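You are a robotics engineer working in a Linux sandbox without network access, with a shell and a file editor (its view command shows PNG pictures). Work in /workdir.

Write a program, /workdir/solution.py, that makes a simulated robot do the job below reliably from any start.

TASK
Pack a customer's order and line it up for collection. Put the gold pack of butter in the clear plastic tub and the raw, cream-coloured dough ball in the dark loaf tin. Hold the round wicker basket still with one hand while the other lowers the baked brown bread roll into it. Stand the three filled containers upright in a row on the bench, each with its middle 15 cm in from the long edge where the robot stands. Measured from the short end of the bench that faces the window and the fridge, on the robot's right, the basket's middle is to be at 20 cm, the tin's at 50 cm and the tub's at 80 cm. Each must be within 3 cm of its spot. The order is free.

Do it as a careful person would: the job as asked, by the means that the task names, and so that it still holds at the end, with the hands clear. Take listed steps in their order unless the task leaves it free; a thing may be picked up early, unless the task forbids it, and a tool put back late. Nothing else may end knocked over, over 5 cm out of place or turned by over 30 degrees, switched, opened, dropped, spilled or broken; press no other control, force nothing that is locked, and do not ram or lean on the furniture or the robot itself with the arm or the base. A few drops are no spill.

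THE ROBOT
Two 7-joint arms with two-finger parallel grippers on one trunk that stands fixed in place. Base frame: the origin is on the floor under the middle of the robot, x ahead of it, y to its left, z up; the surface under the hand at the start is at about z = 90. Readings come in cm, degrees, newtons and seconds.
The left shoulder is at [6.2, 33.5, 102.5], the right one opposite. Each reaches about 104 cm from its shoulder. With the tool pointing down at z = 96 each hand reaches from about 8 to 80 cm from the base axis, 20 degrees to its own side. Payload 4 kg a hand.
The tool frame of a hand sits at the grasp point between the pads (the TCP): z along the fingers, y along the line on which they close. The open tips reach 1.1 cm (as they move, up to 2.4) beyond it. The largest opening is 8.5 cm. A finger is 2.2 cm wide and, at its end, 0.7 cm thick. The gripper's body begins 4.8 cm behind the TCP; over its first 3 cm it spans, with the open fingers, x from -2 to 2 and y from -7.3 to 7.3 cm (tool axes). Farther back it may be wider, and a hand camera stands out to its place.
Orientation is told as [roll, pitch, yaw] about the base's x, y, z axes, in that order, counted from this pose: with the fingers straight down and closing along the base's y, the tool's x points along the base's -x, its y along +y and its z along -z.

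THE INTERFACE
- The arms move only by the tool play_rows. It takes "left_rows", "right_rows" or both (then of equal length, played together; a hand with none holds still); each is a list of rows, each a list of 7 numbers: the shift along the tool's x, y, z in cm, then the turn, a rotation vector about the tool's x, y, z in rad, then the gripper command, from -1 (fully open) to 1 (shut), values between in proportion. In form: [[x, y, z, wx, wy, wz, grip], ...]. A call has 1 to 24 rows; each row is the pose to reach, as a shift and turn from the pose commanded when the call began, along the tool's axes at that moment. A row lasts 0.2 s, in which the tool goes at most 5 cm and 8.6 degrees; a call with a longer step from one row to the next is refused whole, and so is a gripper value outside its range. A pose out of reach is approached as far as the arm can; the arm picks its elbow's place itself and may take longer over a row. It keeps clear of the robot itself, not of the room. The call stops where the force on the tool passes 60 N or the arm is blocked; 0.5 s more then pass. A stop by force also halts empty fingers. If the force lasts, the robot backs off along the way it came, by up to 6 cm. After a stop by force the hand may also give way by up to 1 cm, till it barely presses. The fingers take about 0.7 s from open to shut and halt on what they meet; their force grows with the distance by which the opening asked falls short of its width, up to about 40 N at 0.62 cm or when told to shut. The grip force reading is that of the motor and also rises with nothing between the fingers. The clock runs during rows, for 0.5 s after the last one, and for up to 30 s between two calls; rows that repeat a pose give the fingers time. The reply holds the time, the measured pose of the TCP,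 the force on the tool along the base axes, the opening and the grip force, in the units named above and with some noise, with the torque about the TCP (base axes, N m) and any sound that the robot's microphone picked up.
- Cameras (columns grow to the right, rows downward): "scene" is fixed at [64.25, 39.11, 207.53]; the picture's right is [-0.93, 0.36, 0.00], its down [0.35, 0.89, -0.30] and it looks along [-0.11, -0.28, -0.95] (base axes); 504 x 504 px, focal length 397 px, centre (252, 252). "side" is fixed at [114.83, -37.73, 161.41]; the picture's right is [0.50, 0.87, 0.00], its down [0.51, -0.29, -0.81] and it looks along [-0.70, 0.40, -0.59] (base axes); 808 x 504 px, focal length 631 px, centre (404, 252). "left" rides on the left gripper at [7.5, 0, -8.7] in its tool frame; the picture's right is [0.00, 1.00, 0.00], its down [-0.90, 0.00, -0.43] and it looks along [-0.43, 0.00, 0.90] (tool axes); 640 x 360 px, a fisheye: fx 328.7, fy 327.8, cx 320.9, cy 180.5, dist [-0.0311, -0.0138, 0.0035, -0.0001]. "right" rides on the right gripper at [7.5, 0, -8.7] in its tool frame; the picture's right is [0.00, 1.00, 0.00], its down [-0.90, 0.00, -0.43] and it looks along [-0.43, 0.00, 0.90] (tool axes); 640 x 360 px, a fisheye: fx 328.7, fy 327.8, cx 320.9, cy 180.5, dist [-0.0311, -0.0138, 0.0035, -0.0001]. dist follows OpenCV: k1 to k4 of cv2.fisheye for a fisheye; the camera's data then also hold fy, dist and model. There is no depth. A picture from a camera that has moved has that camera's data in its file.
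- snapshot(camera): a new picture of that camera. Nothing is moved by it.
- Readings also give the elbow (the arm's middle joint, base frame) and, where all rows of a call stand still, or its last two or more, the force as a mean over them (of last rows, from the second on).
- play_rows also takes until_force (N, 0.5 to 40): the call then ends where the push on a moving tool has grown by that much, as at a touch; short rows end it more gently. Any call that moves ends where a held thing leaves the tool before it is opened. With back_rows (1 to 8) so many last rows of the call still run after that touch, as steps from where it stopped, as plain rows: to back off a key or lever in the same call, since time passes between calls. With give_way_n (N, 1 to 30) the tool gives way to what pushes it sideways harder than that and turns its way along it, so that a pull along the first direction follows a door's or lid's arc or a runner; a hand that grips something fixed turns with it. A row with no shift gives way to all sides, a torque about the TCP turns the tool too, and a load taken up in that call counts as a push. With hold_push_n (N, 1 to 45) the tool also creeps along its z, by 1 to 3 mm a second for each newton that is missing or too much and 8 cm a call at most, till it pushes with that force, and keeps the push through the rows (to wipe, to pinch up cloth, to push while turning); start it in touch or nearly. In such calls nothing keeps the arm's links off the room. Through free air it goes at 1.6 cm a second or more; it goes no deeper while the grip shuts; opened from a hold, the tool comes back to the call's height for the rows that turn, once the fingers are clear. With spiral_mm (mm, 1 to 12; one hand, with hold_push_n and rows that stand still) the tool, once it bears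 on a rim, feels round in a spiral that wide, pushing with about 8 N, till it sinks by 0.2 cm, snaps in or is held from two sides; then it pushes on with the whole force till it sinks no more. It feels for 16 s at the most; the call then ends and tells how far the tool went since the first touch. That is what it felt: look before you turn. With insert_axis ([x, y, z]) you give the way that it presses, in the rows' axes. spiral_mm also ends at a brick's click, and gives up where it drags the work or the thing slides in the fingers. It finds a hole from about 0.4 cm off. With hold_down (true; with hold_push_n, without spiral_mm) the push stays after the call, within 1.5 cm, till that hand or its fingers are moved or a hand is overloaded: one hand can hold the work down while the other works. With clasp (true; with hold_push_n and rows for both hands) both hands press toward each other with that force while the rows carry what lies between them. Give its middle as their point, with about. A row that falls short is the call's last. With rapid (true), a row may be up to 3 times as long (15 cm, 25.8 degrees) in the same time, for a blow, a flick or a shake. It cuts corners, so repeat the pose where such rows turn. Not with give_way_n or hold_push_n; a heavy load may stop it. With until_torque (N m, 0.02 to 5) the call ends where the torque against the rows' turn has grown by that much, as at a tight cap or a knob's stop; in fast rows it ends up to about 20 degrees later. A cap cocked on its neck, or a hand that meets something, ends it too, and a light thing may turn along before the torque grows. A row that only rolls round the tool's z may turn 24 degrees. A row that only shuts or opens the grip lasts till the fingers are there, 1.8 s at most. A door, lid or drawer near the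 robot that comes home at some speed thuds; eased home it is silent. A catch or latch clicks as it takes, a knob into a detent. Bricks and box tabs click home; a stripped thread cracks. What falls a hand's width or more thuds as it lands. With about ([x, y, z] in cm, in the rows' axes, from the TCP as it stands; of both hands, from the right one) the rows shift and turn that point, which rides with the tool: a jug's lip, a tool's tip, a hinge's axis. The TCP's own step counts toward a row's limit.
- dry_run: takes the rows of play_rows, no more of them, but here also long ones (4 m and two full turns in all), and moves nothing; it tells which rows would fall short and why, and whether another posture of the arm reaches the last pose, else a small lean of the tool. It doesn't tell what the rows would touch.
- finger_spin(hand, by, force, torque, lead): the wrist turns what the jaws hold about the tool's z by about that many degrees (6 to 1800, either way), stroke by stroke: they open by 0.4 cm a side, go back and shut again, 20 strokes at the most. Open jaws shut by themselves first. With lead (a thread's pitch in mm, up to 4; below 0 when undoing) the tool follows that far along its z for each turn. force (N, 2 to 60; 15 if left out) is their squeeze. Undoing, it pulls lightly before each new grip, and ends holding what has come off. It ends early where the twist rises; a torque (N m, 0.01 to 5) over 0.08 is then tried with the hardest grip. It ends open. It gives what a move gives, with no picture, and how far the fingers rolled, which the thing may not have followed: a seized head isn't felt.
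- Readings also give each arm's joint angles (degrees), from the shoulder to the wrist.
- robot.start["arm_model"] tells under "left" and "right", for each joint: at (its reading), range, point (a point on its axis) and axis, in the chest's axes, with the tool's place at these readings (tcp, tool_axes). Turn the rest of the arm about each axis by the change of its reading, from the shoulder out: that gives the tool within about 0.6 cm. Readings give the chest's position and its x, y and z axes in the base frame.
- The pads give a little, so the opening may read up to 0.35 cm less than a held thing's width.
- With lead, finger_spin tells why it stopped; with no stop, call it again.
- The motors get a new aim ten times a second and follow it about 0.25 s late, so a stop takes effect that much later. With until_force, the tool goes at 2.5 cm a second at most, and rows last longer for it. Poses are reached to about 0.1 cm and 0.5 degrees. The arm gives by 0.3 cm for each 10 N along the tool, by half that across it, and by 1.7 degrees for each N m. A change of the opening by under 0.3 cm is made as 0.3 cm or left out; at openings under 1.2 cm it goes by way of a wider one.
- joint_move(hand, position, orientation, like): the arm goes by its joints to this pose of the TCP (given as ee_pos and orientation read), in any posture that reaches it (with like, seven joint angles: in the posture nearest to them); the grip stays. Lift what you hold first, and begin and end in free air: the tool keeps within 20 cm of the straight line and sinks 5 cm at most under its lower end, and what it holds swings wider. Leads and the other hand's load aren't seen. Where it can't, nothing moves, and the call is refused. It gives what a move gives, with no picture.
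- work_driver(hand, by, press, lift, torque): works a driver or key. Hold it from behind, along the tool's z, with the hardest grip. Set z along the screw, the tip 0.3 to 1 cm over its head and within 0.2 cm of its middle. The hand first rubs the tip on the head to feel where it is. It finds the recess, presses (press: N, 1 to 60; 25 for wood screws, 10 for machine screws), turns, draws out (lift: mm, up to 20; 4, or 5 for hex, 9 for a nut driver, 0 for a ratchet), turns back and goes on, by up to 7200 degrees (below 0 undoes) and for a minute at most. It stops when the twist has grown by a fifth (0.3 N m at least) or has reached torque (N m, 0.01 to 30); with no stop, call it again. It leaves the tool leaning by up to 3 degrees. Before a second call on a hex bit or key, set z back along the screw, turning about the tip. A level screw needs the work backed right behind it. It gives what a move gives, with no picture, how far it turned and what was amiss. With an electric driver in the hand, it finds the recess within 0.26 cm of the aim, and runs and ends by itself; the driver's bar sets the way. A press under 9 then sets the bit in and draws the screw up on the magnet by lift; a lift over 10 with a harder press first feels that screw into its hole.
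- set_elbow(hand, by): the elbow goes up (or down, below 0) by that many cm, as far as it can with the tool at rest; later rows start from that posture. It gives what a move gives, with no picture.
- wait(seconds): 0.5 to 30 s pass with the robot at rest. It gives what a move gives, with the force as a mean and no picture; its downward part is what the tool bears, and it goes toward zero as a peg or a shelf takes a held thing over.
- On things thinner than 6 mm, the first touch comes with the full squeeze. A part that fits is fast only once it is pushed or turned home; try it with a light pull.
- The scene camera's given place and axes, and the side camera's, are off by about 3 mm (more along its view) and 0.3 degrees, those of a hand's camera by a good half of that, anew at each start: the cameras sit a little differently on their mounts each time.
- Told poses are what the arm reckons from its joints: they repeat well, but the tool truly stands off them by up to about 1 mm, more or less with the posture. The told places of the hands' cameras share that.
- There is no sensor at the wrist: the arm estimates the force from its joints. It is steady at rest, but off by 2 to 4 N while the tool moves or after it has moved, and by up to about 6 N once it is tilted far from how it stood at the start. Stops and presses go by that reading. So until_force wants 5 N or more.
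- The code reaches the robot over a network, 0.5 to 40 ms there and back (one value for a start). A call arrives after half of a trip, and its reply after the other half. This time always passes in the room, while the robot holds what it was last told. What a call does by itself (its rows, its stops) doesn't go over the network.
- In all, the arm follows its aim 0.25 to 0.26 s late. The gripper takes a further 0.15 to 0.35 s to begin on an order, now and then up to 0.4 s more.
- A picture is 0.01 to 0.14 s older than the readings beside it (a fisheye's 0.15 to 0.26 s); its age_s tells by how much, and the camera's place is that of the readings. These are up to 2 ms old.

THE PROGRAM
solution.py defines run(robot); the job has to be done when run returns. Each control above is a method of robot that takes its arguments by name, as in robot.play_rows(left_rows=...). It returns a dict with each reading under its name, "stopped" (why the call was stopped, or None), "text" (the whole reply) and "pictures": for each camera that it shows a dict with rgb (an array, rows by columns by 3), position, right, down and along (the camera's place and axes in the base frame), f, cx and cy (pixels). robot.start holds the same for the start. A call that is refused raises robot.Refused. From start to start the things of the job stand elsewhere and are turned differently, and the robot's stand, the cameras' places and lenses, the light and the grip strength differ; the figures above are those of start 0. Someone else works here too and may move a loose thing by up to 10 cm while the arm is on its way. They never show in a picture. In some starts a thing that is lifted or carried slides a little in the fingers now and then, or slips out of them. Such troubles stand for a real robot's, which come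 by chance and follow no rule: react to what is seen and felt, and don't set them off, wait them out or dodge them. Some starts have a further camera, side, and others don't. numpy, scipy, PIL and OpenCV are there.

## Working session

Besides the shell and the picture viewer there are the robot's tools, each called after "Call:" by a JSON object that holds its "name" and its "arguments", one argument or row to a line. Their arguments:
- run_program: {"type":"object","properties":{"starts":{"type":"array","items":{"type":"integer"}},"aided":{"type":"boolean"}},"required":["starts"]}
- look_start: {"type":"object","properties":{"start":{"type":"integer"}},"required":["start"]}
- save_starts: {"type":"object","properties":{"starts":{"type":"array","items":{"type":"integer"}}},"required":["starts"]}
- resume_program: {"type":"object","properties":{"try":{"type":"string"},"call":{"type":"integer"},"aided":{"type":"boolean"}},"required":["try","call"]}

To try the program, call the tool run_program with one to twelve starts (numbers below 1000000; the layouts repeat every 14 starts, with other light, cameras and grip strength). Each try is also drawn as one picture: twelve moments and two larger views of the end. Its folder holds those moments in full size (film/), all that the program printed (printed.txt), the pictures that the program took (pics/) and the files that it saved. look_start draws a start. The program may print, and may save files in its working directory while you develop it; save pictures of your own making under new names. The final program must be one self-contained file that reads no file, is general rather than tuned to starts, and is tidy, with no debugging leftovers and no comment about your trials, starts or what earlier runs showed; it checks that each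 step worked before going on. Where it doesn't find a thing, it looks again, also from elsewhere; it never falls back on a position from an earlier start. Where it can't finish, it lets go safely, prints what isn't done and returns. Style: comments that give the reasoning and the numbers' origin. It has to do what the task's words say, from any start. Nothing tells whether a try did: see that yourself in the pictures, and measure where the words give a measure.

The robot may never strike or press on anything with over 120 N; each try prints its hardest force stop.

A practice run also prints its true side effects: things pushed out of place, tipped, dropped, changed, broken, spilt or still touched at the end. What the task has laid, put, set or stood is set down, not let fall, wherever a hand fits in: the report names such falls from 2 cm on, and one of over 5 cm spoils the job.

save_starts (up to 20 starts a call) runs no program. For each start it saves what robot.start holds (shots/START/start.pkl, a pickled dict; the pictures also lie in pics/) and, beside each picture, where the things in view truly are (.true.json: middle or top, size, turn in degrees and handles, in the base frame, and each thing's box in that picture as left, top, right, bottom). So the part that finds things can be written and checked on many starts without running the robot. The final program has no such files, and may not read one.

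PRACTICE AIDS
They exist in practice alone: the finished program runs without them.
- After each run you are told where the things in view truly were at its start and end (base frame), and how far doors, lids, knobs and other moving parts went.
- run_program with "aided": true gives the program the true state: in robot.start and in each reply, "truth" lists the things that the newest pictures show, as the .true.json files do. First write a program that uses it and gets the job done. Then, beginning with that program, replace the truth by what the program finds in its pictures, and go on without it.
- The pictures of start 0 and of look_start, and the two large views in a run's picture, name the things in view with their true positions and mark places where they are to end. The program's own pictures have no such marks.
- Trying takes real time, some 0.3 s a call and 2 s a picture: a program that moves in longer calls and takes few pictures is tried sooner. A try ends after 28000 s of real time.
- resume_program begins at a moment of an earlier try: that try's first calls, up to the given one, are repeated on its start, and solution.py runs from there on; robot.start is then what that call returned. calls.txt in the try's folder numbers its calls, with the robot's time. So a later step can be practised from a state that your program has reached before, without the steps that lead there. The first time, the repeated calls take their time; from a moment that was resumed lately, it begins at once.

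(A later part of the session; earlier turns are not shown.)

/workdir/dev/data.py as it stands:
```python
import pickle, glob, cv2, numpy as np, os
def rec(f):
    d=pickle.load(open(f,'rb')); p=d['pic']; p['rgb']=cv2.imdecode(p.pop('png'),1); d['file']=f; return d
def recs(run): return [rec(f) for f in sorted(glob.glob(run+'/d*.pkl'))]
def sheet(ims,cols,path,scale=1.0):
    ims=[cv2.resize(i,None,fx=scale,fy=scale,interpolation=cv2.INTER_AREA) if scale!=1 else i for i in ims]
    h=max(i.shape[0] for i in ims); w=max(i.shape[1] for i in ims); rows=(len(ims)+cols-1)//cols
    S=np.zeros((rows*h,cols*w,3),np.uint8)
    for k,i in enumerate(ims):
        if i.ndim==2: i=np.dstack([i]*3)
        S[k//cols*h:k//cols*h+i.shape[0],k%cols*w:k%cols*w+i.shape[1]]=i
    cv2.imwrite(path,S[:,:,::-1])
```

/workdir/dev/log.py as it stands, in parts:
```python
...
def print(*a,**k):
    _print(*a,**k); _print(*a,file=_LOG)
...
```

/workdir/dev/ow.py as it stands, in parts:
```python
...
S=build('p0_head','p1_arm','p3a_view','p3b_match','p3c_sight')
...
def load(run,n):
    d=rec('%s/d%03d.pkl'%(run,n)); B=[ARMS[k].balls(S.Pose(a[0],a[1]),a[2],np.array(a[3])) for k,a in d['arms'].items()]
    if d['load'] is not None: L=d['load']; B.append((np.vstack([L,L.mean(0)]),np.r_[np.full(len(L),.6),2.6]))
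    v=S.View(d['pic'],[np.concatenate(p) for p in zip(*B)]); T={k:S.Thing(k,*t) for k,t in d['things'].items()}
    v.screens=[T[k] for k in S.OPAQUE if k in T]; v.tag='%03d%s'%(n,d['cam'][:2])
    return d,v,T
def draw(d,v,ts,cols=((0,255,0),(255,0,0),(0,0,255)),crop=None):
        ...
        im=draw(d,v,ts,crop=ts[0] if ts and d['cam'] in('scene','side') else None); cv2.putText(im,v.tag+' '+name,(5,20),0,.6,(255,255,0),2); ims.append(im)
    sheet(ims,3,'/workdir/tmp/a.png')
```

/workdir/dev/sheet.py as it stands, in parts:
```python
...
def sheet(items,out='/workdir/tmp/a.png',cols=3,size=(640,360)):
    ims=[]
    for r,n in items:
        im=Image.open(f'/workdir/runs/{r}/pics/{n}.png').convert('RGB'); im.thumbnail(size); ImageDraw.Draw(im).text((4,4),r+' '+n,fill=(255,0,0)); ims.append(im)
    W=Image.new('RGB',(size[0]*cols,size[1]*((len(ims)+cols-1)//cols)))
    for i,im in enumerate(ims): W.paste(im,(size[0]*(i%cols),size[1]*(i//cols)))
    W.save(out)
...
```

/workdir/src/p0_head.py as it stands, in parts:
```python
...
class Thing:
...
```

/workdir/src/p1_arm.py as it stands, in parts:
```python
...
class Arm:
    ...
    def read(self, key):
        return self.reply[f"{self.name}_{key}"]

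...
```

```bash
cd /workdir; for r in 20 22 23 24 25 27; do echo == $r; ls runs/029_start$r/d*.pkl | wc -l; grep -n -A30 FLIPPED runs/029_start$r/log.txt | cut -c1-160 | head -14; cat runs/029_start$r/printed.txt | head -5 | cut -c1-200; done; cat dev/rec.py dev/log.py | head -80
```

```text
== 20
32
60:FLIPPED
61-  . 95.5 r 24 [37.43, -36.34, 110.84] F [1.9, 1.6, 2.6] o 8.53 0.1 J [3, -16, 7, 113, 3, 61, 8]   
62-  . 96.4 r 2 [38.09, -36.24, 109.98] F [1.3, 1.5, 3.7] o 8.53 0.0 J [0, -17, 5, 115, 2, 56, -2]   
63-  look ['022ri']
64-  . 102.8 r 24 [30.66, -36.89, 120.66] F [1.9, 0.3, 2.3] o 8.53 0.1 J [31, -12, 29, 86, 7, 102, 132]   
65-  . 103.7 r 2 [30.07, -36.98, 121.48] F [1.4, 0.6, 0.8] o 8.53 0.2 J [33, -11, 32, 84, 6, 106, 145]   
66-  . 109.1 r 24 [35.07, -32.65, 111.66] F [1.2, 0.3, 3.6] o 8.53 0.0 J [22, -1, 6, 97, 15, 89, -20]   
67-  . 112.4 r 14 [38.1, -30.0, 105.93] F [2.1, 3.0, 2.8] o 8.53 0.0 J [29, 8, 4, 101, 21, 83, -120]   
68-  look ['023ri']
69-  . 115.0 r 5 [38.12, -33.96, 97.47] F [0.9, 0.9, 2.8] o 8.53 0.1 J [28, 11, 10, 114, 23, 65, -120]   
70-  look ['024ri']
71-  . 117.5 r 5 [38.08, -30.1, 106.07] F [0.0, 1.0, 2.9] o 8.53 0.1 J [32, 8, 8, 101, 21, 82, -119]   
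72-  . 122.8 r 24 [35.39, -40.01, 106.0] F [1.1, 1.2, 1.7] o 8.53 0.0 J [15, -6, 43, 111, -14, 71, 70]   
73-  . 124.1 r 4 [34.94, -41.74, 106.01] F [1.5, -0.4, 1.5] o 8.53 0.0 J [12, -2, 52, 110, -23, 77, 107]   
flip merit 7.446310166027682
flipped [38.1, -36.3, 92.9]
== 22
33
66:FLIPPED
67-  . 120.8 r 21 [34.98, -19.93, 110.0] F [-0.6, 1.9, -0.4] o 8.48 0.0 J [-12, -19, -23, 115, -15, 59, 18]   
68-  look ['023ri']
69-  . 126.6 r 21 [30.06, -37.01, 121.39] F [0.9, 1.9, -1.5] o 8.48 0.0 J [10, -9, 15, 83, 2, 105, 151]   
70-  . 132.0 r 24 [29.65, -20.23, 108.64] F [1.9, -0.4, -1.4] o 8.48 0.1 J [-22, -19, -50, 110, 2, 71, -28]   
71-  . 133.5 r 5 [29.62, -16.83, 105.96] F [-0.6, 0.7, -0.1] o 8.48 0.0 J [-37, -27, -64, 113, -4, 66, -56]   
72-  look ['024ri']
73-  . 136.1 r 5 [32.81, -18.59, 97.45] F [0.4, 0.2, 1.3] o 8.48 0.1 J [-56, -24, -82, 124, -6, 47, -55]   
74-  look ['025ri']
75-  . 138.8 r 5 [29.61, -16.76, 106.12] F [0.9, 1.0, -1.9] o 8.48 0.1 J [-37, -27, -64, 112, -4, 66, -56]   
76-  . 141.9 r 13 [35.01, -19.9, 105.91] F [0.0, 2.0, 1.0] o 8.48 0.1 J [-31, 6, -60, 101, 5, 76, 1]   
77-  look ['026ri']
78-  . 144.6 r 5 [34.97, -19.9, 97.62] F [0.8, 1.9, -0.5] o 8.48 0.1 J [-25, 14, -59, 112, 14, 62, -10]   
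79-  look ['027ri']
flip merit 7.446310166027682
flipped [35.0, -19.9, 92.9]
== 23
32
60:FLIPPED
61-  . 92.7 r 24 [37.58, -28.14, 109.97] F [-3.4, 1.4, -1.3] o 8.53 0.1 J [0, -17, -6, 115, -3, 57, 3]   
62-  look ['022ri']
63-  . 99.0 r 24 [30.12, -37.01, 121.5] F [-1.4, 3.1, -2.1] o 8.53 0.1 J [27, -10, 27, 84, 5, 106, 147]   
64-  . 103.7 r 21 [37.64, -28.26, 105.99] F [-2.2, 1.9, 0.7] o 8.53 0.0 J [19, 2, 11, 102, 0, 76, -8]   
65-  look ['023ri']
66-  . 106.3 r 5 [37.8, -28.25, 97.6] F [-1.3, 0.4, 2.2] o 8.53 0.0 J [18, 6, 11, 114, -1, 60, -7]   
67-  look ['024ri']
68-  . 108.8 r 5 [37.69, -28.2, 105.99] F [-0.1, 1.8, -3.3] o 8.53 0.1 J [18, 2, 10, 102, 0, 76, -8]   
69-  . 111.0 r 8 [43.19, -31.38, 106.07] F [-0.9, 1.8, -1.3] o 8.53 0.0 J [6, 25, 19, 78, -15, 102, -17]   
70-  look ['025ri']
71-  . 113.5 r 5 [39.72, -29.4, 97.37] F [1.5, -0.3, 0.9] o 8.53 0.2 J [10, 25, 19, 95, -16, 85, -16]   
72-  look ['026ri']
73-  . 116.1 r 5 [43.09, -31.29, 106.04] F [-2.2, 2.3, -0.7] o 8.53 0.0 J [7, 25, 20, 78, -15, 102, -17]   
flip merit 7.5693282211154465
flipped [37.7, -28.2, 92.9]
== 24
32
60:FLIPPED
61-  . 91.3 r 23 [35.46, -27.55, 109.96] F [0.3, -1.8, -0.4] o 8.52 0.0 J [17, -20, 4, 117, 3, 58, -3]   
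62-  look ['022ri']
63-  . 97.6 r 23 [30.08, -36.98, 121.45] F [2.5, -0.1, -1.2] o 8.52 0.1 J [57, -16, 45, 84, 12, 107, 135]   
64-  . 102.1 r 20 [40.83, -24.3, 106.05] F [-1.9, -3.7, 1.8] o 8.52 0.0 J [51, 31, 57, 79, -12, 104, 36]   
65-  look ['023ri']
66-  . 104.6 r 5 [37.59, -26.33, 97.39] F [1.2, -2.9, 1.7] o 8.52 0.1 J [54, 32, 56, 97, -13, 86, 37]   
67-  look ['024ri']
68-  . 107.2 r 5 [40.9, -24.39, 106.06] F [-1.8, -0.5, -0.9] o 8.52 0.0 J [51, 31, 57, 79, -12, 103, 35]   
69-  . 108.5 r 4 [35.55, -27.47, 106.0] F [1.0, -0.5, 1.2] o 8.52 0.1 J [72, -4, 59, 106, 3, 76, 16]   
70-  look ['025ri']
71-  . 111.0 r 5 [35.48, -27.68, 97.52] F [-0.8, -0.2, 0.6] o 8.52 0.0 J [66, 5, 61, 118, -5, 60, 27]   
72-  look ['026ri']
73-  . 113.6 r 5 [35.44, -27.55, 106.12] F [0.5, 0.3, -0.8] o 8.52 0.1 J [69, -4, 56, 106, 3, 76, 16]   
flip merit 7.377676158884258
flipped [35.5, -27.5, 92.9]
== 25
32
60:FLIPPED
61-  . 92.3 r 21 [30.58, -21.77, 109.98] F [0.3, 0.9, -0.3] o 8.51 0.1 J [16, -24, -4, 119, -4, 60, 6]   
62-  look ['022ri']
63-  . 98.0 r 21 [29.95, -36.94, 121.46] F [0.9, 1.3, 0.6] o 8.51 0.1 J [54, -16, 43, 84, 11, 107, 136]   
64-  . 103.4 r 24 [30.37, -23.45, 111.59] F [0.0, 1.3, -0.1] o 8.51 0.1 J [38, -2, 2, 97, 12, 94, -40]   
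65-  . 106.7 r 14 [30.57, -15.55, 106.07] F [-0.3, 2.7, -1.0] o 8.51 0.1 J [53, 12, 4, 95, 14, 92, -142]   
66-  look ['023ri']
67-  . 109.2 r 5 [30.63, -19.37, 97.42] F [-1.3, 1.8, -1.3] o 8.51 0.2 J [50, 14, 4, 111, 16, 74, -143]   
68-  look ['024ri']
69-  . 111.7 r 5 [30.61, -15.51, 106.08] F [0.4, 1.8, -0.1] o 8.51 0.1 J [53, 12, 3, 95, 15, 91, -142]   
70-  . 113.4 r 6 [27.48, -16.41, 105.99] F [0.4, 0.7, -2.2] o 8.51 0.0 J [57, 2, -4, 106, 20, 84, -125]   
71-  look ['025ri']
72-  . 116.0 r 5 [29.42, -19.74, 97.38] F [-0.4, 0.9, -0.9] o 8.51 0.0 J [53, 6, -1, 120, 24, 66, -127]   
73-  look ['026ri']
flip merit 7.14315341585485
flipped [30.6, -21.8, 92.9]
== 27
32
60:FLIPPED
61-  . 92.9 r 24 [35.01, -40.85, 111.33] F [2.4, 0.4, -0.1] o 8.53 0.0 J [-48, -19, -20, 112, -12, 65, 33]   
62-  . 94.0 r 3 [35.64, -41.25, 109.98] F [0.0, -0.6, 1.2] o 8.53 0.0 J [-52, -21, -22, 116, -16, 59, 19]   
63-  look ['022ri']
64-  . 100.4 r 24 [30.65, -37.52, 120.16] F [2.8, 1.8, 0.1] o 8.53 0.1 J [-18, -10, -6, 86, -1, 100, 139]   
65-  . 101.5 r 3 [30.02, -36.91, 121.53] F [1.6, 0.8, 1.2] o 8.53 0.0 J [-14, -8, -4, 83, -1, 105, 156]   
66-  . 106.9 r 24 [33.61, -35.84, 111.43] F [2.1, -1.2, -0.1] o 8.53 0.0 J [-24, -4, -32, 99, 13, 87, -16]   
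67-  . 110.0 r 13 [35.6, -34.99, 105.98] F [0.5, 0.6, 0.1] o 8.53 0.0 J [-16, 4, -38, 106, 25, 81, -118]   
68-  look ['023ri']
69-  . 112.6 r 5 [35.56, -38.87, 97.46] F [3.1, 0.3, 0.7] o 8.53 0.1 J [-21, 10, -38, 118, 32, 66, -123]   
70-  look ['024ri']
71-  . 115.2 r 5 [35.53, -35.01, 106.03] F [1.1, -1.5, 0.0] o 8.53 0.1 J [-18, 4, -40, 106, 25, 81, -118]   
72-  . 120.5 r 24 [33.07, -44.79, 105.99] F [-0.8, 1.8, 0.5] o 8.53 0.1 J [-35, -2, 6, 108, -17, 75, 80]   
73-  . 122.0 r 5 [32.44, -46.74, 106.06] F [-0.1, 1.3, -0.7] o 8.53 0.0 J [-40, 3, 12, 106, -23, 81, 117]   
flip merit 7.621406440740894
flipped [35.6, -41.3, 92.9]
import pickle, time as _t
_N=[0]; _TRUTH={}
_NAMES={'butter pack':'butter','dough tub':'tub','dough ball':'dough','loaf tin':'tin','proving basket':'basket','bread roll':'roll'}
class _Spy:
    def __init__(s,r): s.__dict__['r']=r
    def __getattr__(s,k): return getattr(s.r,k)
    def snapshot(s,**k):
        x=s.r.snapshot(**k)
        for t in x.get('truth') or []:
            if t['name'] in _NAMES: _TRUTH[_NAMES[t['name']]]=t
        return x
def run(robot): Job(_Spy(robot)).run()
_views=Sight.views
def _v(s,cameras,load=None):
    V=_views(s,cameras,load)
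    for v,c in zip(V,cameras):
        _N[0]+=1; v.tag='%03d%s'%(_N[0],c[:2]); p=dict(v.camera); p['png']=cv2.imencode('.jpg',p.pop('rgb'),[1,97])[1]
        pickle.dump(dict(truth=list(_TRUTH.values()),pic=p,cam=c,load=load,things={k:(t.x,t.y,t.yaw,t.foot,t.stance) for k,t in s.things.items()},
            arms={a.name:(a.pose.at,a.pose.axes,a.read('opening'),a.read('elbow')) for a in s.arms}),open('d%03d.pkl'%_N[0],'wb'))
    note('  look',[v.tag for v in V]); return V
Sight.views=_v
_track=Sight.track
def _tr(s,views,name,everywhere):
    p=s.things.get(name); t0=_t.process_time(); _track(s,views,name,everywhere); t=s.things.get(name)
    if t is None: note('    %s NONE'%name); return
    moved=p is not None and t.apart(p)>1.2
    note('    %s%s %s %.1f %.1f y%.0f d%.1f sure %.2f %s%s %.1fs'%(name,t.stance,'ok' if name in s.sighted else 'UNSEEN',t.x,t.y,t.yaw,t.apart(p) if p else 0,sureness(best_views(views,t),t),[v.tag for v in s.evidence[name]],(' MOVED' if moved else '')+(' err %.1f %.1f z%.1f'%(t.x-_TRUTH[name]['centre'][0],t.y-_TRUTH[name]['centre'][1],_TRUTH[name]['centre'][2]) if name in _TRUTH else ''),_t.process_time()-t0))
Sight.track=_tr
_re=Arm.raise_elbow
def _e(s):
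    a=s.read('elbow'); p=s.pose.at; _re(s); note('  elbow',a,s.read('elbow'),'model',s.balls(s.pose,1)[0][-8].round(1),'tool moved',(s.pose.at-p).round(2),s.reply['text'][:150].replace('\n',' '))
Arm.raise_elbow=_e
_run=Job.run
def _r(s):
    _run(s); b=s.sight.bench; note('BENCH',b.corner,b.yaw,s.sight.fixed); note('END',{k:(round(t.x,1),round(t.y,1)) for k,t in s.sight.things.items()},'cpu %.0f'%_t.process_time())
Job.run=_r
_LOG=open('log.txt','w',buffering=1)
_print=print
def print(*a,**k):
    _print(*a,**k); _print(*a,file=_LOG)
def note(*a): _print(*a,file=_LOG)
def _desc(st):
    f=lambda a,p:'(%.0f %.0f y%.0f l%.0f)'%(p.at[0],p.at[1],a.yaw_and_lean(p)[0],np.degrees(np.linalg.norm(a.yaw_and_lean(p)[1])))
    return '%s %s%s %s>%s m%.1f'%(st.arm.name[0],st.thing.name,'>'+st.into.name if st.into else '',f(st.arm,st.pick),f(st.arm,st.place),st.merit)+(' hold'+f(st.helper,st.hold) if st.helper else '')
_carry=Job.carry
def _c(s,step):
    note('STEP',_desc(step)); _carry(s,step)
Job.carry=_c
_play=Arm.play
def _p(s,steps,**o):
    r=_play(s,steps,**o)
    note('  .',s.reply['time'],s.name[0],len(steps),s.read('ee_pos'),'F',s.read('wrist_force'),'o',s.read('opening'),s.read('finger_force'),'J',[round(j) for j in s.read('joint angles')],o or '',r or '',[(k,v) for k,v in s.reply.items() if 'sound' in k or 'heard' in k] or '')
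    return r
Arm.play=_p
```

```bash
cd /workdir/dev; export OMP_NUM_THREADS=1 OPENBLAS_NUM_THREADS=1; cat lib.py; cat > up1.py <<'E'
from ow import *
POS={20:(38.1,-36.3),22:(35.0,-19.9),23:(37.7,-28.2),24:(35.5,-27.5),25:(30.6,-21.8),27:(35.6,-41.3)}
ims=[]
for r in (20,23,27):
    run='/workdir/runs/029_start%d'%r
    for n in (18,19,21,22,23,24):
        d,v,T=load(run,n); t=S.Thing('roll',*POS[r])
        im=draw(d,v,[t] if n==22 else [],crop=t if d['cam'] in('scene','side') else None); cv2.putText(im,'%d %s'%(r,v.tag),(5,20),0,.6,(255,255,0),2); ims.append(im)
sheet(ims,3,'/workdir/tmp/a.png')
E
python3 up1.py
```

```text
import sys, os; sys.path.insert(0,'/workdir/dev')
from data import *
import json, time
def build(*parts):
    g={'__name__':'sol'}
    import types; m=types.ModuleType('sol'); sys.modules['sol']=m
    exec(compile(''.join(open('/workdir/src/%s.py'%p).read() for p in parts),'sol','exec'),m.__dict__); return m
N={'butter pack':'butter','dough tub':'tub','dough ball':'dough','loaf tin':'tin','proving basket':'basket','bread roll':'roll'}
def true_things(S,L):
    T={}
    for t in L:
        if t['name'] in N:
            n=N[t['name']]; yaw=t.get('yaw',0)
            if n=='dough':
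                c=np.array(t['corners']); a,b=c[0]-c[2],c[1]-c[3]; v=a if np.linalg.norm(a)>np.linalg.norm(b) else b; yaw=np.degrees(np.arctan2(v[1],v[0]))
            z0={'butter':2.0,'tub':5.0,'dough':2.1,'tin':3.5,'basket':3.2,'roll':2.3}[n]
            T[n]=S.Thing(n,t['centre'][0],t['centre'][1],float(yaw),t['centre'][2]-z0)
    return T
RUNS=sorted(glob.glob('/workdir/runs/009_*')+glob.glob('/workdir/runs/01[01]_*'))
```

View /workdir/tmp/a.png

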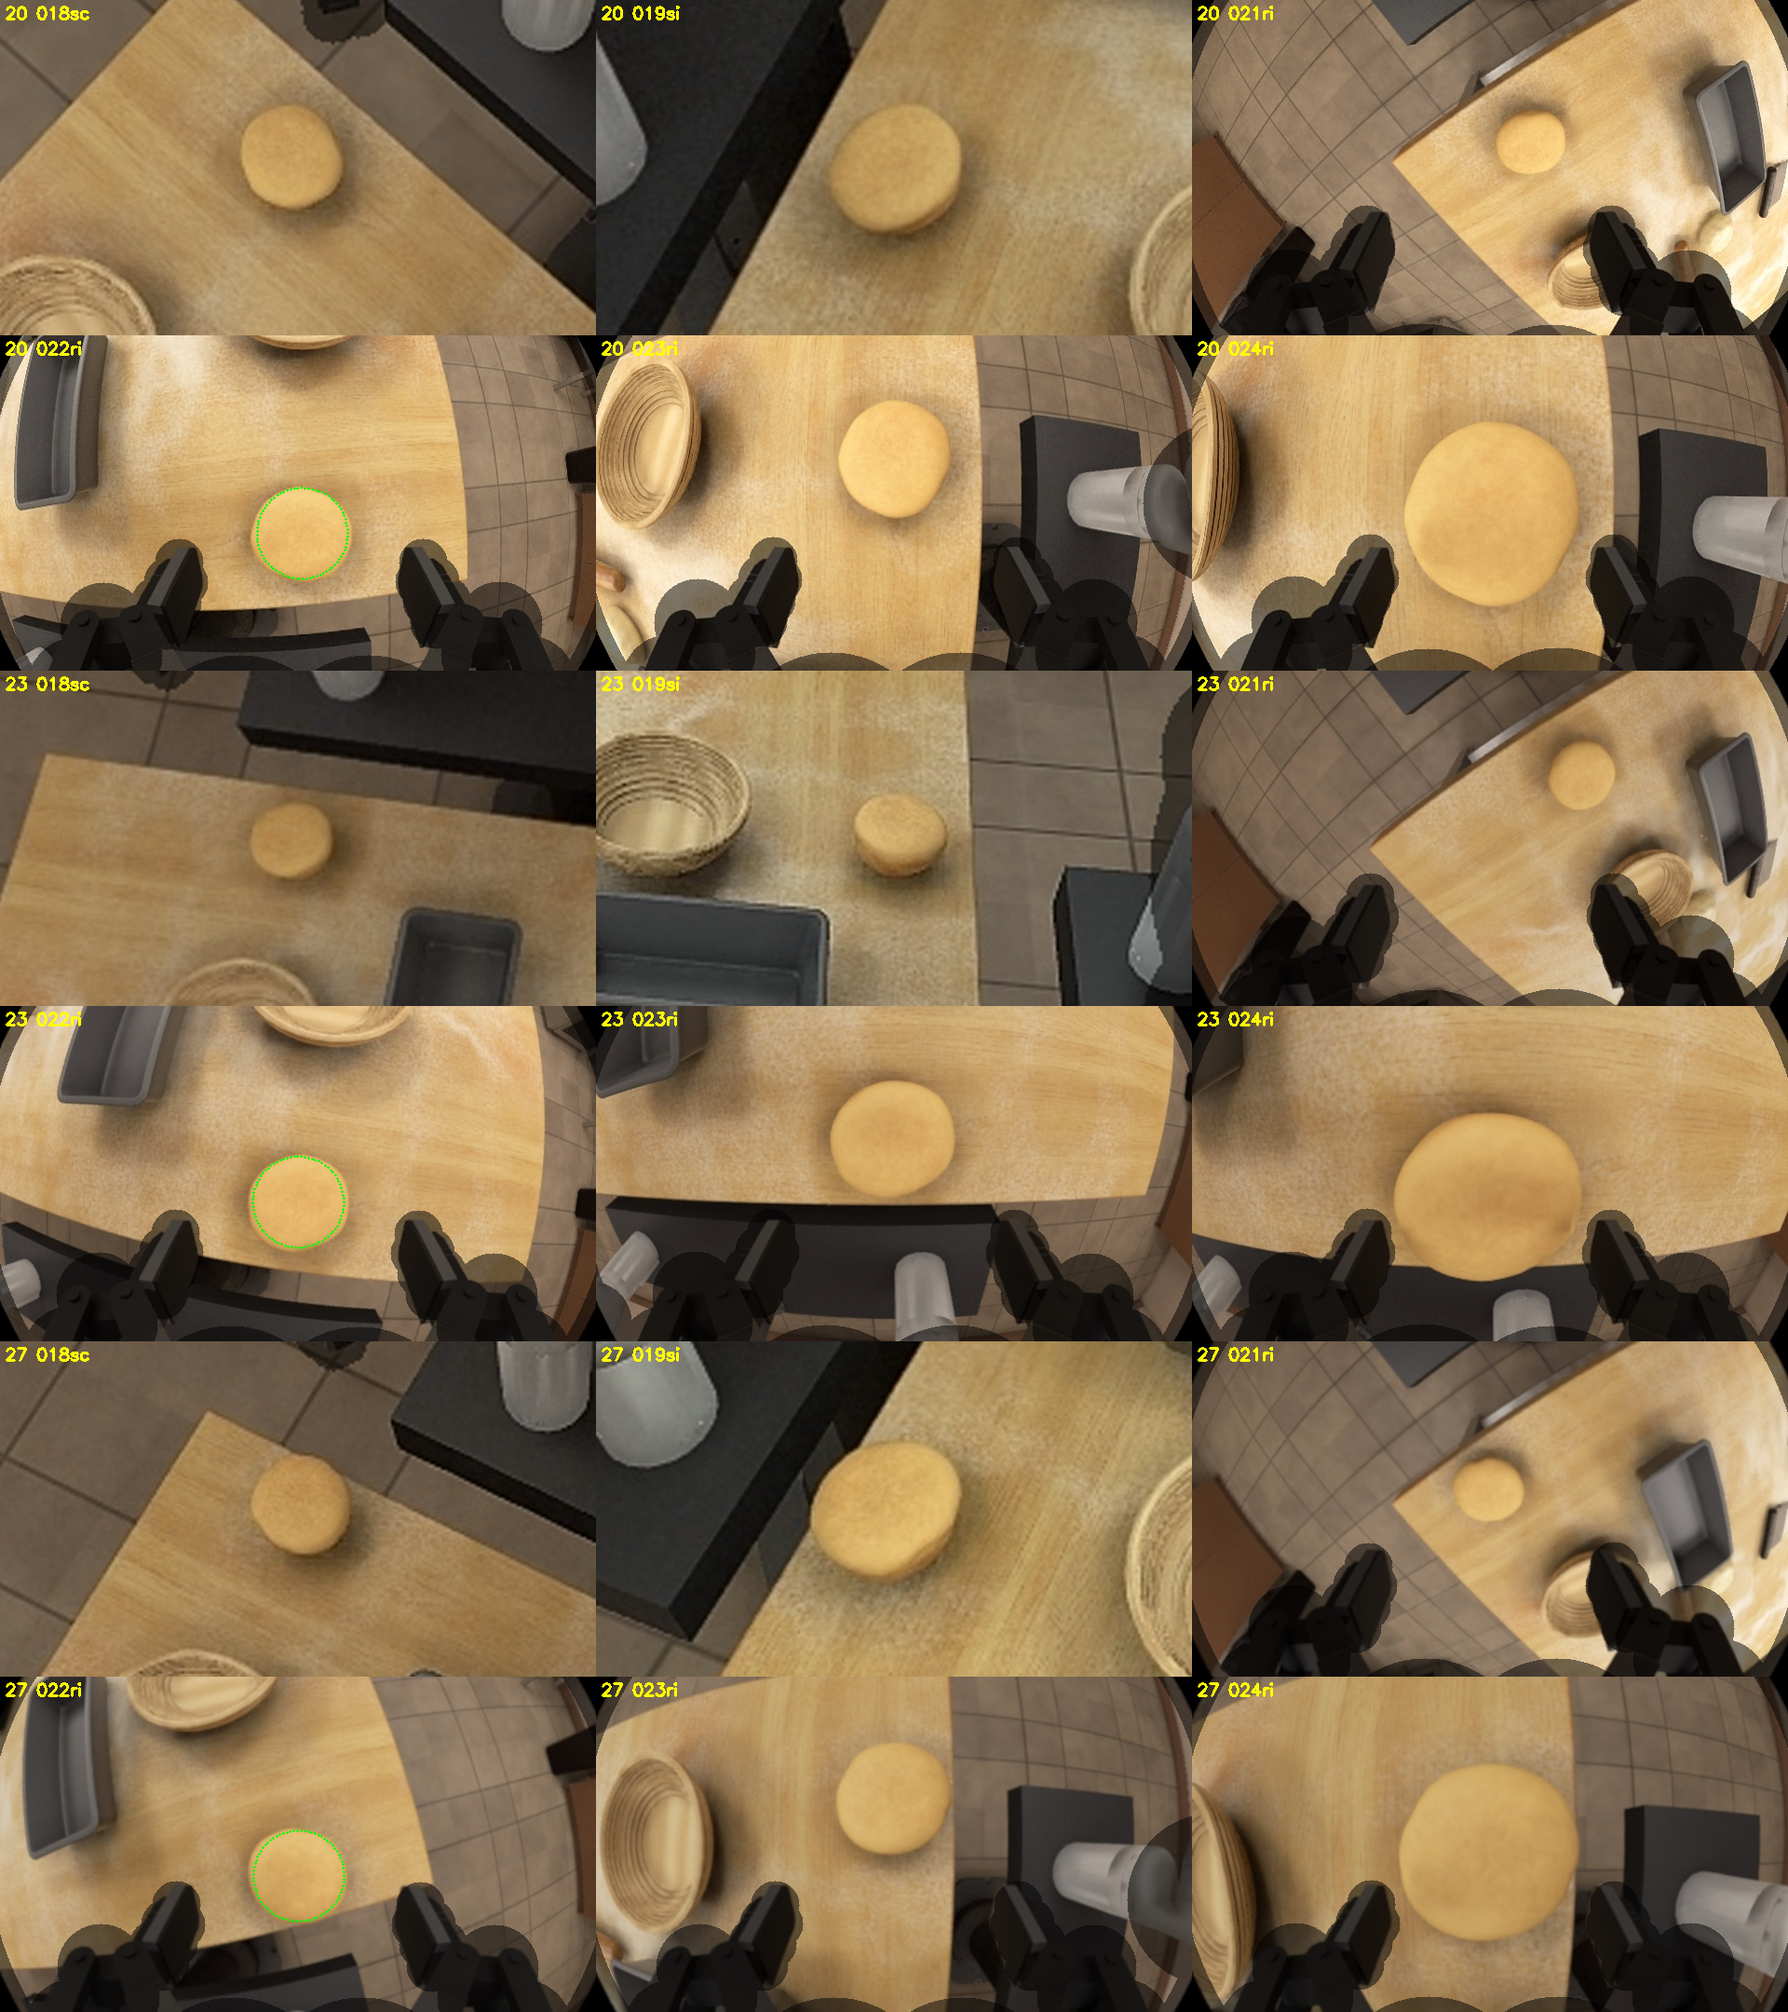

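```bash
cd /workdir/dev; export OMP_NUM_THREADS=1 OPENBLAS_NUM_THREADS=1; cat > up2.py <<'E'
from ow import *
POS={20:(38.1,-36.3),22:(35.0,-19.9),23:(37.7,-28.2),24:(35.5,-27.5),25:(30.6,-21.8),27:(35.6,-41.3)}
A=np.radians(np.arange(0,360,4)); R=np.arange(0,8,.25)
for r in POS:
    run='/workdir/runs/029_start%d'%r; N=len(glob.glob(run+'/d*.pkl')); first=N-14
    for n in range(first,N+1):
        d,v,T=load(run,n); c=np.array([*POS[r],94.0]); v.screens=[]
        P=c+R[None,:,None]*np.stack([np.cos(A),np.sin(A),0*A],-1)[:,None]
        t,s=v.read(P)
        if s.mean()<.6: continue
        f=lambda a,b:np.median(t[:,s&(R>=a)&(R<b)],axis=1)
        print(r,v.tag,'dist %3.0f'%np.linalg.norm(v.eye-c),'in',f(1.5,3.5),'edge',f(3.5,4.1),'out',f(5,5.6),'far',f(7,8))
E
python3 up2.py
```

```text
20 018sc dist 117 in [-0.08  0.09  0.23] edge [-0.16  0.11  0.23] out [-0.35  0.09  0.15] far [-0.19  0.06  0.1 ]
20 019si dist  92 in [-0.08  0.1   0.26] edge [-0.08  0.09  0.25] out [-0.35  0.08  0.15] far [-0.25  0.07  0.15]
20 021ri dist  39 in [-0.01  0.06  0.2 ] edge [-0.04  0.06  0.23] out [-0.23  0.07  0.12] far [-0.08  0.04  0.1 ]
20 022ri dist  27 in [0.02 0.04 0.17] edge [0.   0.04 0.19] out [-0.16  0.04  0.07] far [-0.05  0.02  0.06]
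20 023ri dist  23 in [0.07 0.02 0.1 ] edge [0.05 0.02 0.14] out [-0.12  0.02  0.01] far [-0. -0.  0.]
20 024ri dist  15 in [-0.01  0.04  0.13] edge [0.01 0.03 0.14] out [-0.1   0.01  0.01] far [-0.02 -0.    0.  ]
20 025ri dist  23 in [-0.04  0.05  0.14] edge [-0.02  0.04  0.14] out [-0.18  0.02  0.01] far [-0.02 -0.01 -0.01]
20 026ri dist  14 in [-0.1   0.06  0.15] edge [-0.13  0.06  0.16] out [-0.14  0.01  0.  ] far [-0.01 -0.01 -0.01]
20 027ri dist  24 in [-0.05  0.1   0.27] edge [-0.05  0.09  0.27] out [-0.28  0.08  0.18] far [-0.17  0.07  0.16]
20 028ri dist  15 in [-0.1   0.15  0.31] edge [0.04 0.13 0.3 ] out [-0.08  0.09  0.2 ] far [-0.02  0.06  0.15]
20 029ri dist  43 in [-0.01  0.06  0.21] edge [-0.04  0.08  0.23] out [-0.15  0.06  0.11] far [-0.06  0.04  0.11]
20 030ri dist  39 in [-0.03  0.07  0.21] edge [-0.01  0.05  0.19] out [-0.26  0.07  0.13] far [-0.11  0.04  0.09]
22 019sc dist 122 in [-0.14  0.12  0.25] edge [-0.18  0.11  0.24] out [-0.38  0.1   0.17] far [-0.22  0.07  0.12]
22 020si dist 134 in [-0.16  0.12  0.25] edge [-0.21  0.12  0.25] out [-0.29  0.1   0.21] far [-0.27  0.07  0.13]
22 022ri dist  40 in [-0.14  0.09  0.22] edge [-0.15  0.09  0.23] out [-0.3   0.07  0.09] far [-0.21  0.04  0.07]
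22 023ri dist  27 in [-0.05  0.06  0.21] edge [-0.06  0.06  0.22] out [-0.26  0.06  0.11] far [-0.12  0.04  0.09]
22 024ri dist  23 in [0.01 0.06 0.21] edge [-0.    0.06  0.22] out [-0.19  0.07  0.11] far [-0.06  0.04  0.09]
22 025ri dist  14 in [0.08 0.05 0.2 ] edge [0.07 0.05 0.2 ] out [-0.07  0.04  0.08] far [0.01 0.01 0.03]
22 026ri dist  22 in [-0.02 -0.01  0.17] edge [-0.03  0.01  0.18] out [-0.18  0.05  0.06] far [-0.07  0.02  0.02]
22 027ri dist  14 in [-0.07  0.07  0.16] edge [-0.07  0.06  0.17] out [-0.17  0.04  0.04] far [-0.12  0.   -0.02]
22 028ri dist  24 in [-0.01  0.08  0.24] edge [-0.03  0.09  0.24] out [-0.3   0.07  0.11] far [-0.18  0.05  0.06]
22 029ri dist  15 in [0.16 0.14 0.29] edge [0.22 0.13 0.28] out [0.07 0.09 0.14] far [0.19 0.05 0.07]
22 030ri dist  38 in [-0.11  0.1   0.24] edge [-0.1   0.09  0.25] out [-0.3   0.08  0.13] far [-0.14  0.05  0.1 ]
23 018sc dist 127 in [-0.01  0.1   0.24] edge [-0.05  0.1   0.24] out [-0.31  0.09  0.19] far [-0.24  0.06  0.11]
23 019si dist 138 in [-0.04  0.1   0.23] edge [-0.11  0.12  0.25] out [-0.2   0.09  0.17] far [-0.13  0.06  0.11]
23 021ri dist  39 in [-0.01  0.08  0.22] edge [-0.01  0.07  0.23] out [-0.18  0.08  0.12] far [-0.07  0.05  0.11]
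23 022ri dist  27 in [0.01 0.05 0.18] edge [0.   0.05 0.19] out [-0.25  0.06  0.1 ] far [-0.07  0.02  0.05]
23 023ri dist  22 in [0.05 0.03 0.15] edge [0.06 0.02 0.15] out [-0.19  0.04  0.06] far [-0.01 -0.01 -0.02]
23 024ri dist  15 in [-0.01  0.04  0.15] edge [0.01 0.04 0.15] out [-0.2   0.03  0.03] far [-0.07 -0.02 -0.03]
23 025ri dist  24 in [0.02 0.06 0.22] edge [0.03 0.05 0.21] out [-0.34  0.06  0.12] far [-0.16  0.02  0.04]
23 026ri dist  15 in [-0.06  0.1   0.23] edge [0.   0.08 0.22] out [-0.03  0.05  0.14] far [-0.07  0.    0.01]
23 027ri dist  23 in [0.04 0.04 0.19] edge [0.04 0.04 0.19] out [-0.19  0.06  0.1 ] far [-0.03  0.01  0.04]
23 028ri dist  14 in [-0.02  0.07  0.18] edge [-0.03  0.07  0.19] out [-0.06  0.03  0.07] far [ 0.04 -0.    0.02]
23 029ri dist  40 in [0.02 0.06 0.2 ] edge [-0.03  0.07  0.22] out [-0.22  0.08  0.12] far [-0.04  0.04  0.1 ]
24 018sc dist 112 in [-0.14  0.11  0.26] edge [-0.14  0.1   0.24] out [-0.4   0.09  0.15] far [-0.23  0.07  0.13]
24 019si dist 155 in [-0.08  0.11  0.26] edge [-0.08  0.1   0.24] out [-0.25  0.09  0.19] far [-0.27  0.08  0.15]
24 021ri dist  38 in [-0.08  0.09  0.23] edge [-0.08  0.09  0.24] out [-0.22  0.08  0.12] far [-0.16  0.07  0.11]
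24 022ri dist  27 in [-0.01  0.05  0.2 ] edge [-0.02  0.05  0.21] out [-0.25  0.07  0.11] far [-0.09  0.04  0.08]
24 023ri dist  24 in [0.03 0.04 0.14] edge [0.03 0.03 0.14] out [-0.09  0.04  0.05] far [-0.08  0.02  0.02]
24 024ri dist  15 in [-0.1   0.08  0.14] edge [-0.08  0.07  0.14] out [-0.1   0.04  0.07] far [-0.11  0.02 -0.  ]
24 025ri dist  22 in [0.07 0.02 0.12] edge [0.06 0.03 0.13] out [-0.11  0.03  0.03] far [-0.03  0.01  0.03]
24 026ri dist  14 in [-0.01  0.06  0.15] edge [-0.01  0.05  0.15] out [-0.08  0.03  0.03] far [-0.07 -0.   -0.01]
24 027ri dist  23 in [0.1  0.04 0.17] edge [0.1  0.04 0.17] out [-0.1   0.04  0.06] far [0.04 0.01 0.04]
24 028ri dist  15 in [0.1  0.08 0.21] edge [0.1  0.07 0.22] out [0.02 0.03 0.07] far [0.09 0.02 0.08]
24 029ri dist  40 in [-0.04  0.07  0.22] edge [-0.06  0.07  0.24] out [-0.27  0.09  0.13] far [-0.12  0.06  0.11]
25 018sc dist 124 in [-0.18  0.12  0.25] edge [-0.2   0.1   0.23] out [-0.36  0.09  0.15] far [-0.45  0.07  0.09]
25 019si dist 101 in [-0.15  0.12  0.27] edge [-0.14  0.11  0.25] out [-0.55  0.08  0.14] far [-0.55  0.06  0.08]
25 021ri dist  38 in [-0.08  0.1   0.24] edge [-0.1   0.09  0.24] out [-0.26  0.09  0.14] far [-0.18  0.07  0.11]
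25 022ri dist  27 in [0.01 0.05 0.18] edge [-0.01  0.05  0.19] out [-0.25  0.06  0.09] far [-0.08  0.02  0.03]
25 023ri dist  23 in [0.13 0.04 0.16] edge [0.12 0.04 0.18] out [-0.13  0.05  0.07] far [0.06 0.   0.01]
25 024ri dist  14 in [0.05 0.06 0.19] edge [0.05 0.05 0.19] out [-0.06  0.03  0.05] far [0.02 0.01 0.02]
25 025ri dist  23 in [0.07 0.08 0.25] edge [0.06 0.07 0.27] out [-0.18  0.09  0.16] far [0.   0.04 0.1 ]
25 026ri dist  14 in [0.12 0.06 0.22] edge [0.09 0.06 0.23] out [-0.02  0.05  0.1 ] far [0.07 0.01 0.05]
25 027ri dist  24 in [0.03 0.03 0.13] edge [0.02 0.04 0.13] out [-0.39  0.03  0.01] far [-0.19 -0.   -0.05]
25 028ri dist  15 in [-0.06  0.06  0.13] edge [-0.16  0.08  0.14] out [-0.21  0.05  0.02] far [-0.19  0.   -0.05]
25 029ri dist  38 in [-0.03  0.08  0.24] edge [-0.02  0.07  0.24] out [-0.23  0.09  0.15] far [-0.1   0.06  0.11]
27 018sc dist 122 in [-0.06  0.09  0.23] edge [-0.1   0.1   0.23] out [-0.4   0.06  0.09] far [-0.34  0.06  0.1 ]
27 019si dist  92 in [0.04 0.1  0.25] edge [0.02 0.1  0.24] out [-0.41  0.07  0.13] far [-0.18  0.05  0.09]
27 021ri dist  39 in [-0.03  0.07  0.21] edge [-0.06  0.07  0.23] out [-0.25  0.07  0.09] far [-0.13  0.05  0.12]
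27 022ri dist  27 in [0.05 0.06 0.19] edge [0.04 0.05 0.19] out [-0.17  0.03  0.02] far [-0.06  0.03  0.06]
27 023ri dist  23 in [0.17 0.   0.11] edge [0.15 0.01 0.12] out [-0.07 -0.   -0.03] far [ 0.07 -0.02  0.  ]
27 024ri dist  15 in [0.09 0.03 0.12] edge [0.09 0.02 0.13] out [-0.03 -0.02 -0.04] far [-0.   -0.01 -0.01]
27 025ri dist  23 in [-0.03  0.05  0.14] edge [-0.01  0.03  0.14] out [-0.16  0.   -0.04] far [-0.02 -0.02 -0.01]
27 026ri dist  14 in [-0.1   0.06  0.14] edge [-0.18  0.06  0.14] out [-0.14 -0.01 -0.05] far [-0.04 -0.02 -0.01]
27 027ri dist  24 in [-0.    0.12  0.31] edge [-0.02  0.13  0.31] out [-0.43  0.08  0.15] far [-0.24  0.08  0.14]
27 028ri dist  15 in [0.08 0.21 0.41] edge [0.15 0.2  0.4 ] out [-0.12  0.13  0.27] far [0.03 0.12 0.21]
27 029ri dist  46 in [-0.04  0.06  0.21] edge [-0.07  0.08  0.22] out [-0.26  0.07  0.12] far [-0.21  0.06  0.12]
27 030ri dist  38 in [-0.04  0.07  0.21] edge [-0.02  0.06  0.2 ] out [-0.27  0.07  0.07] far [-0.13  0.05  0.1 ]
```

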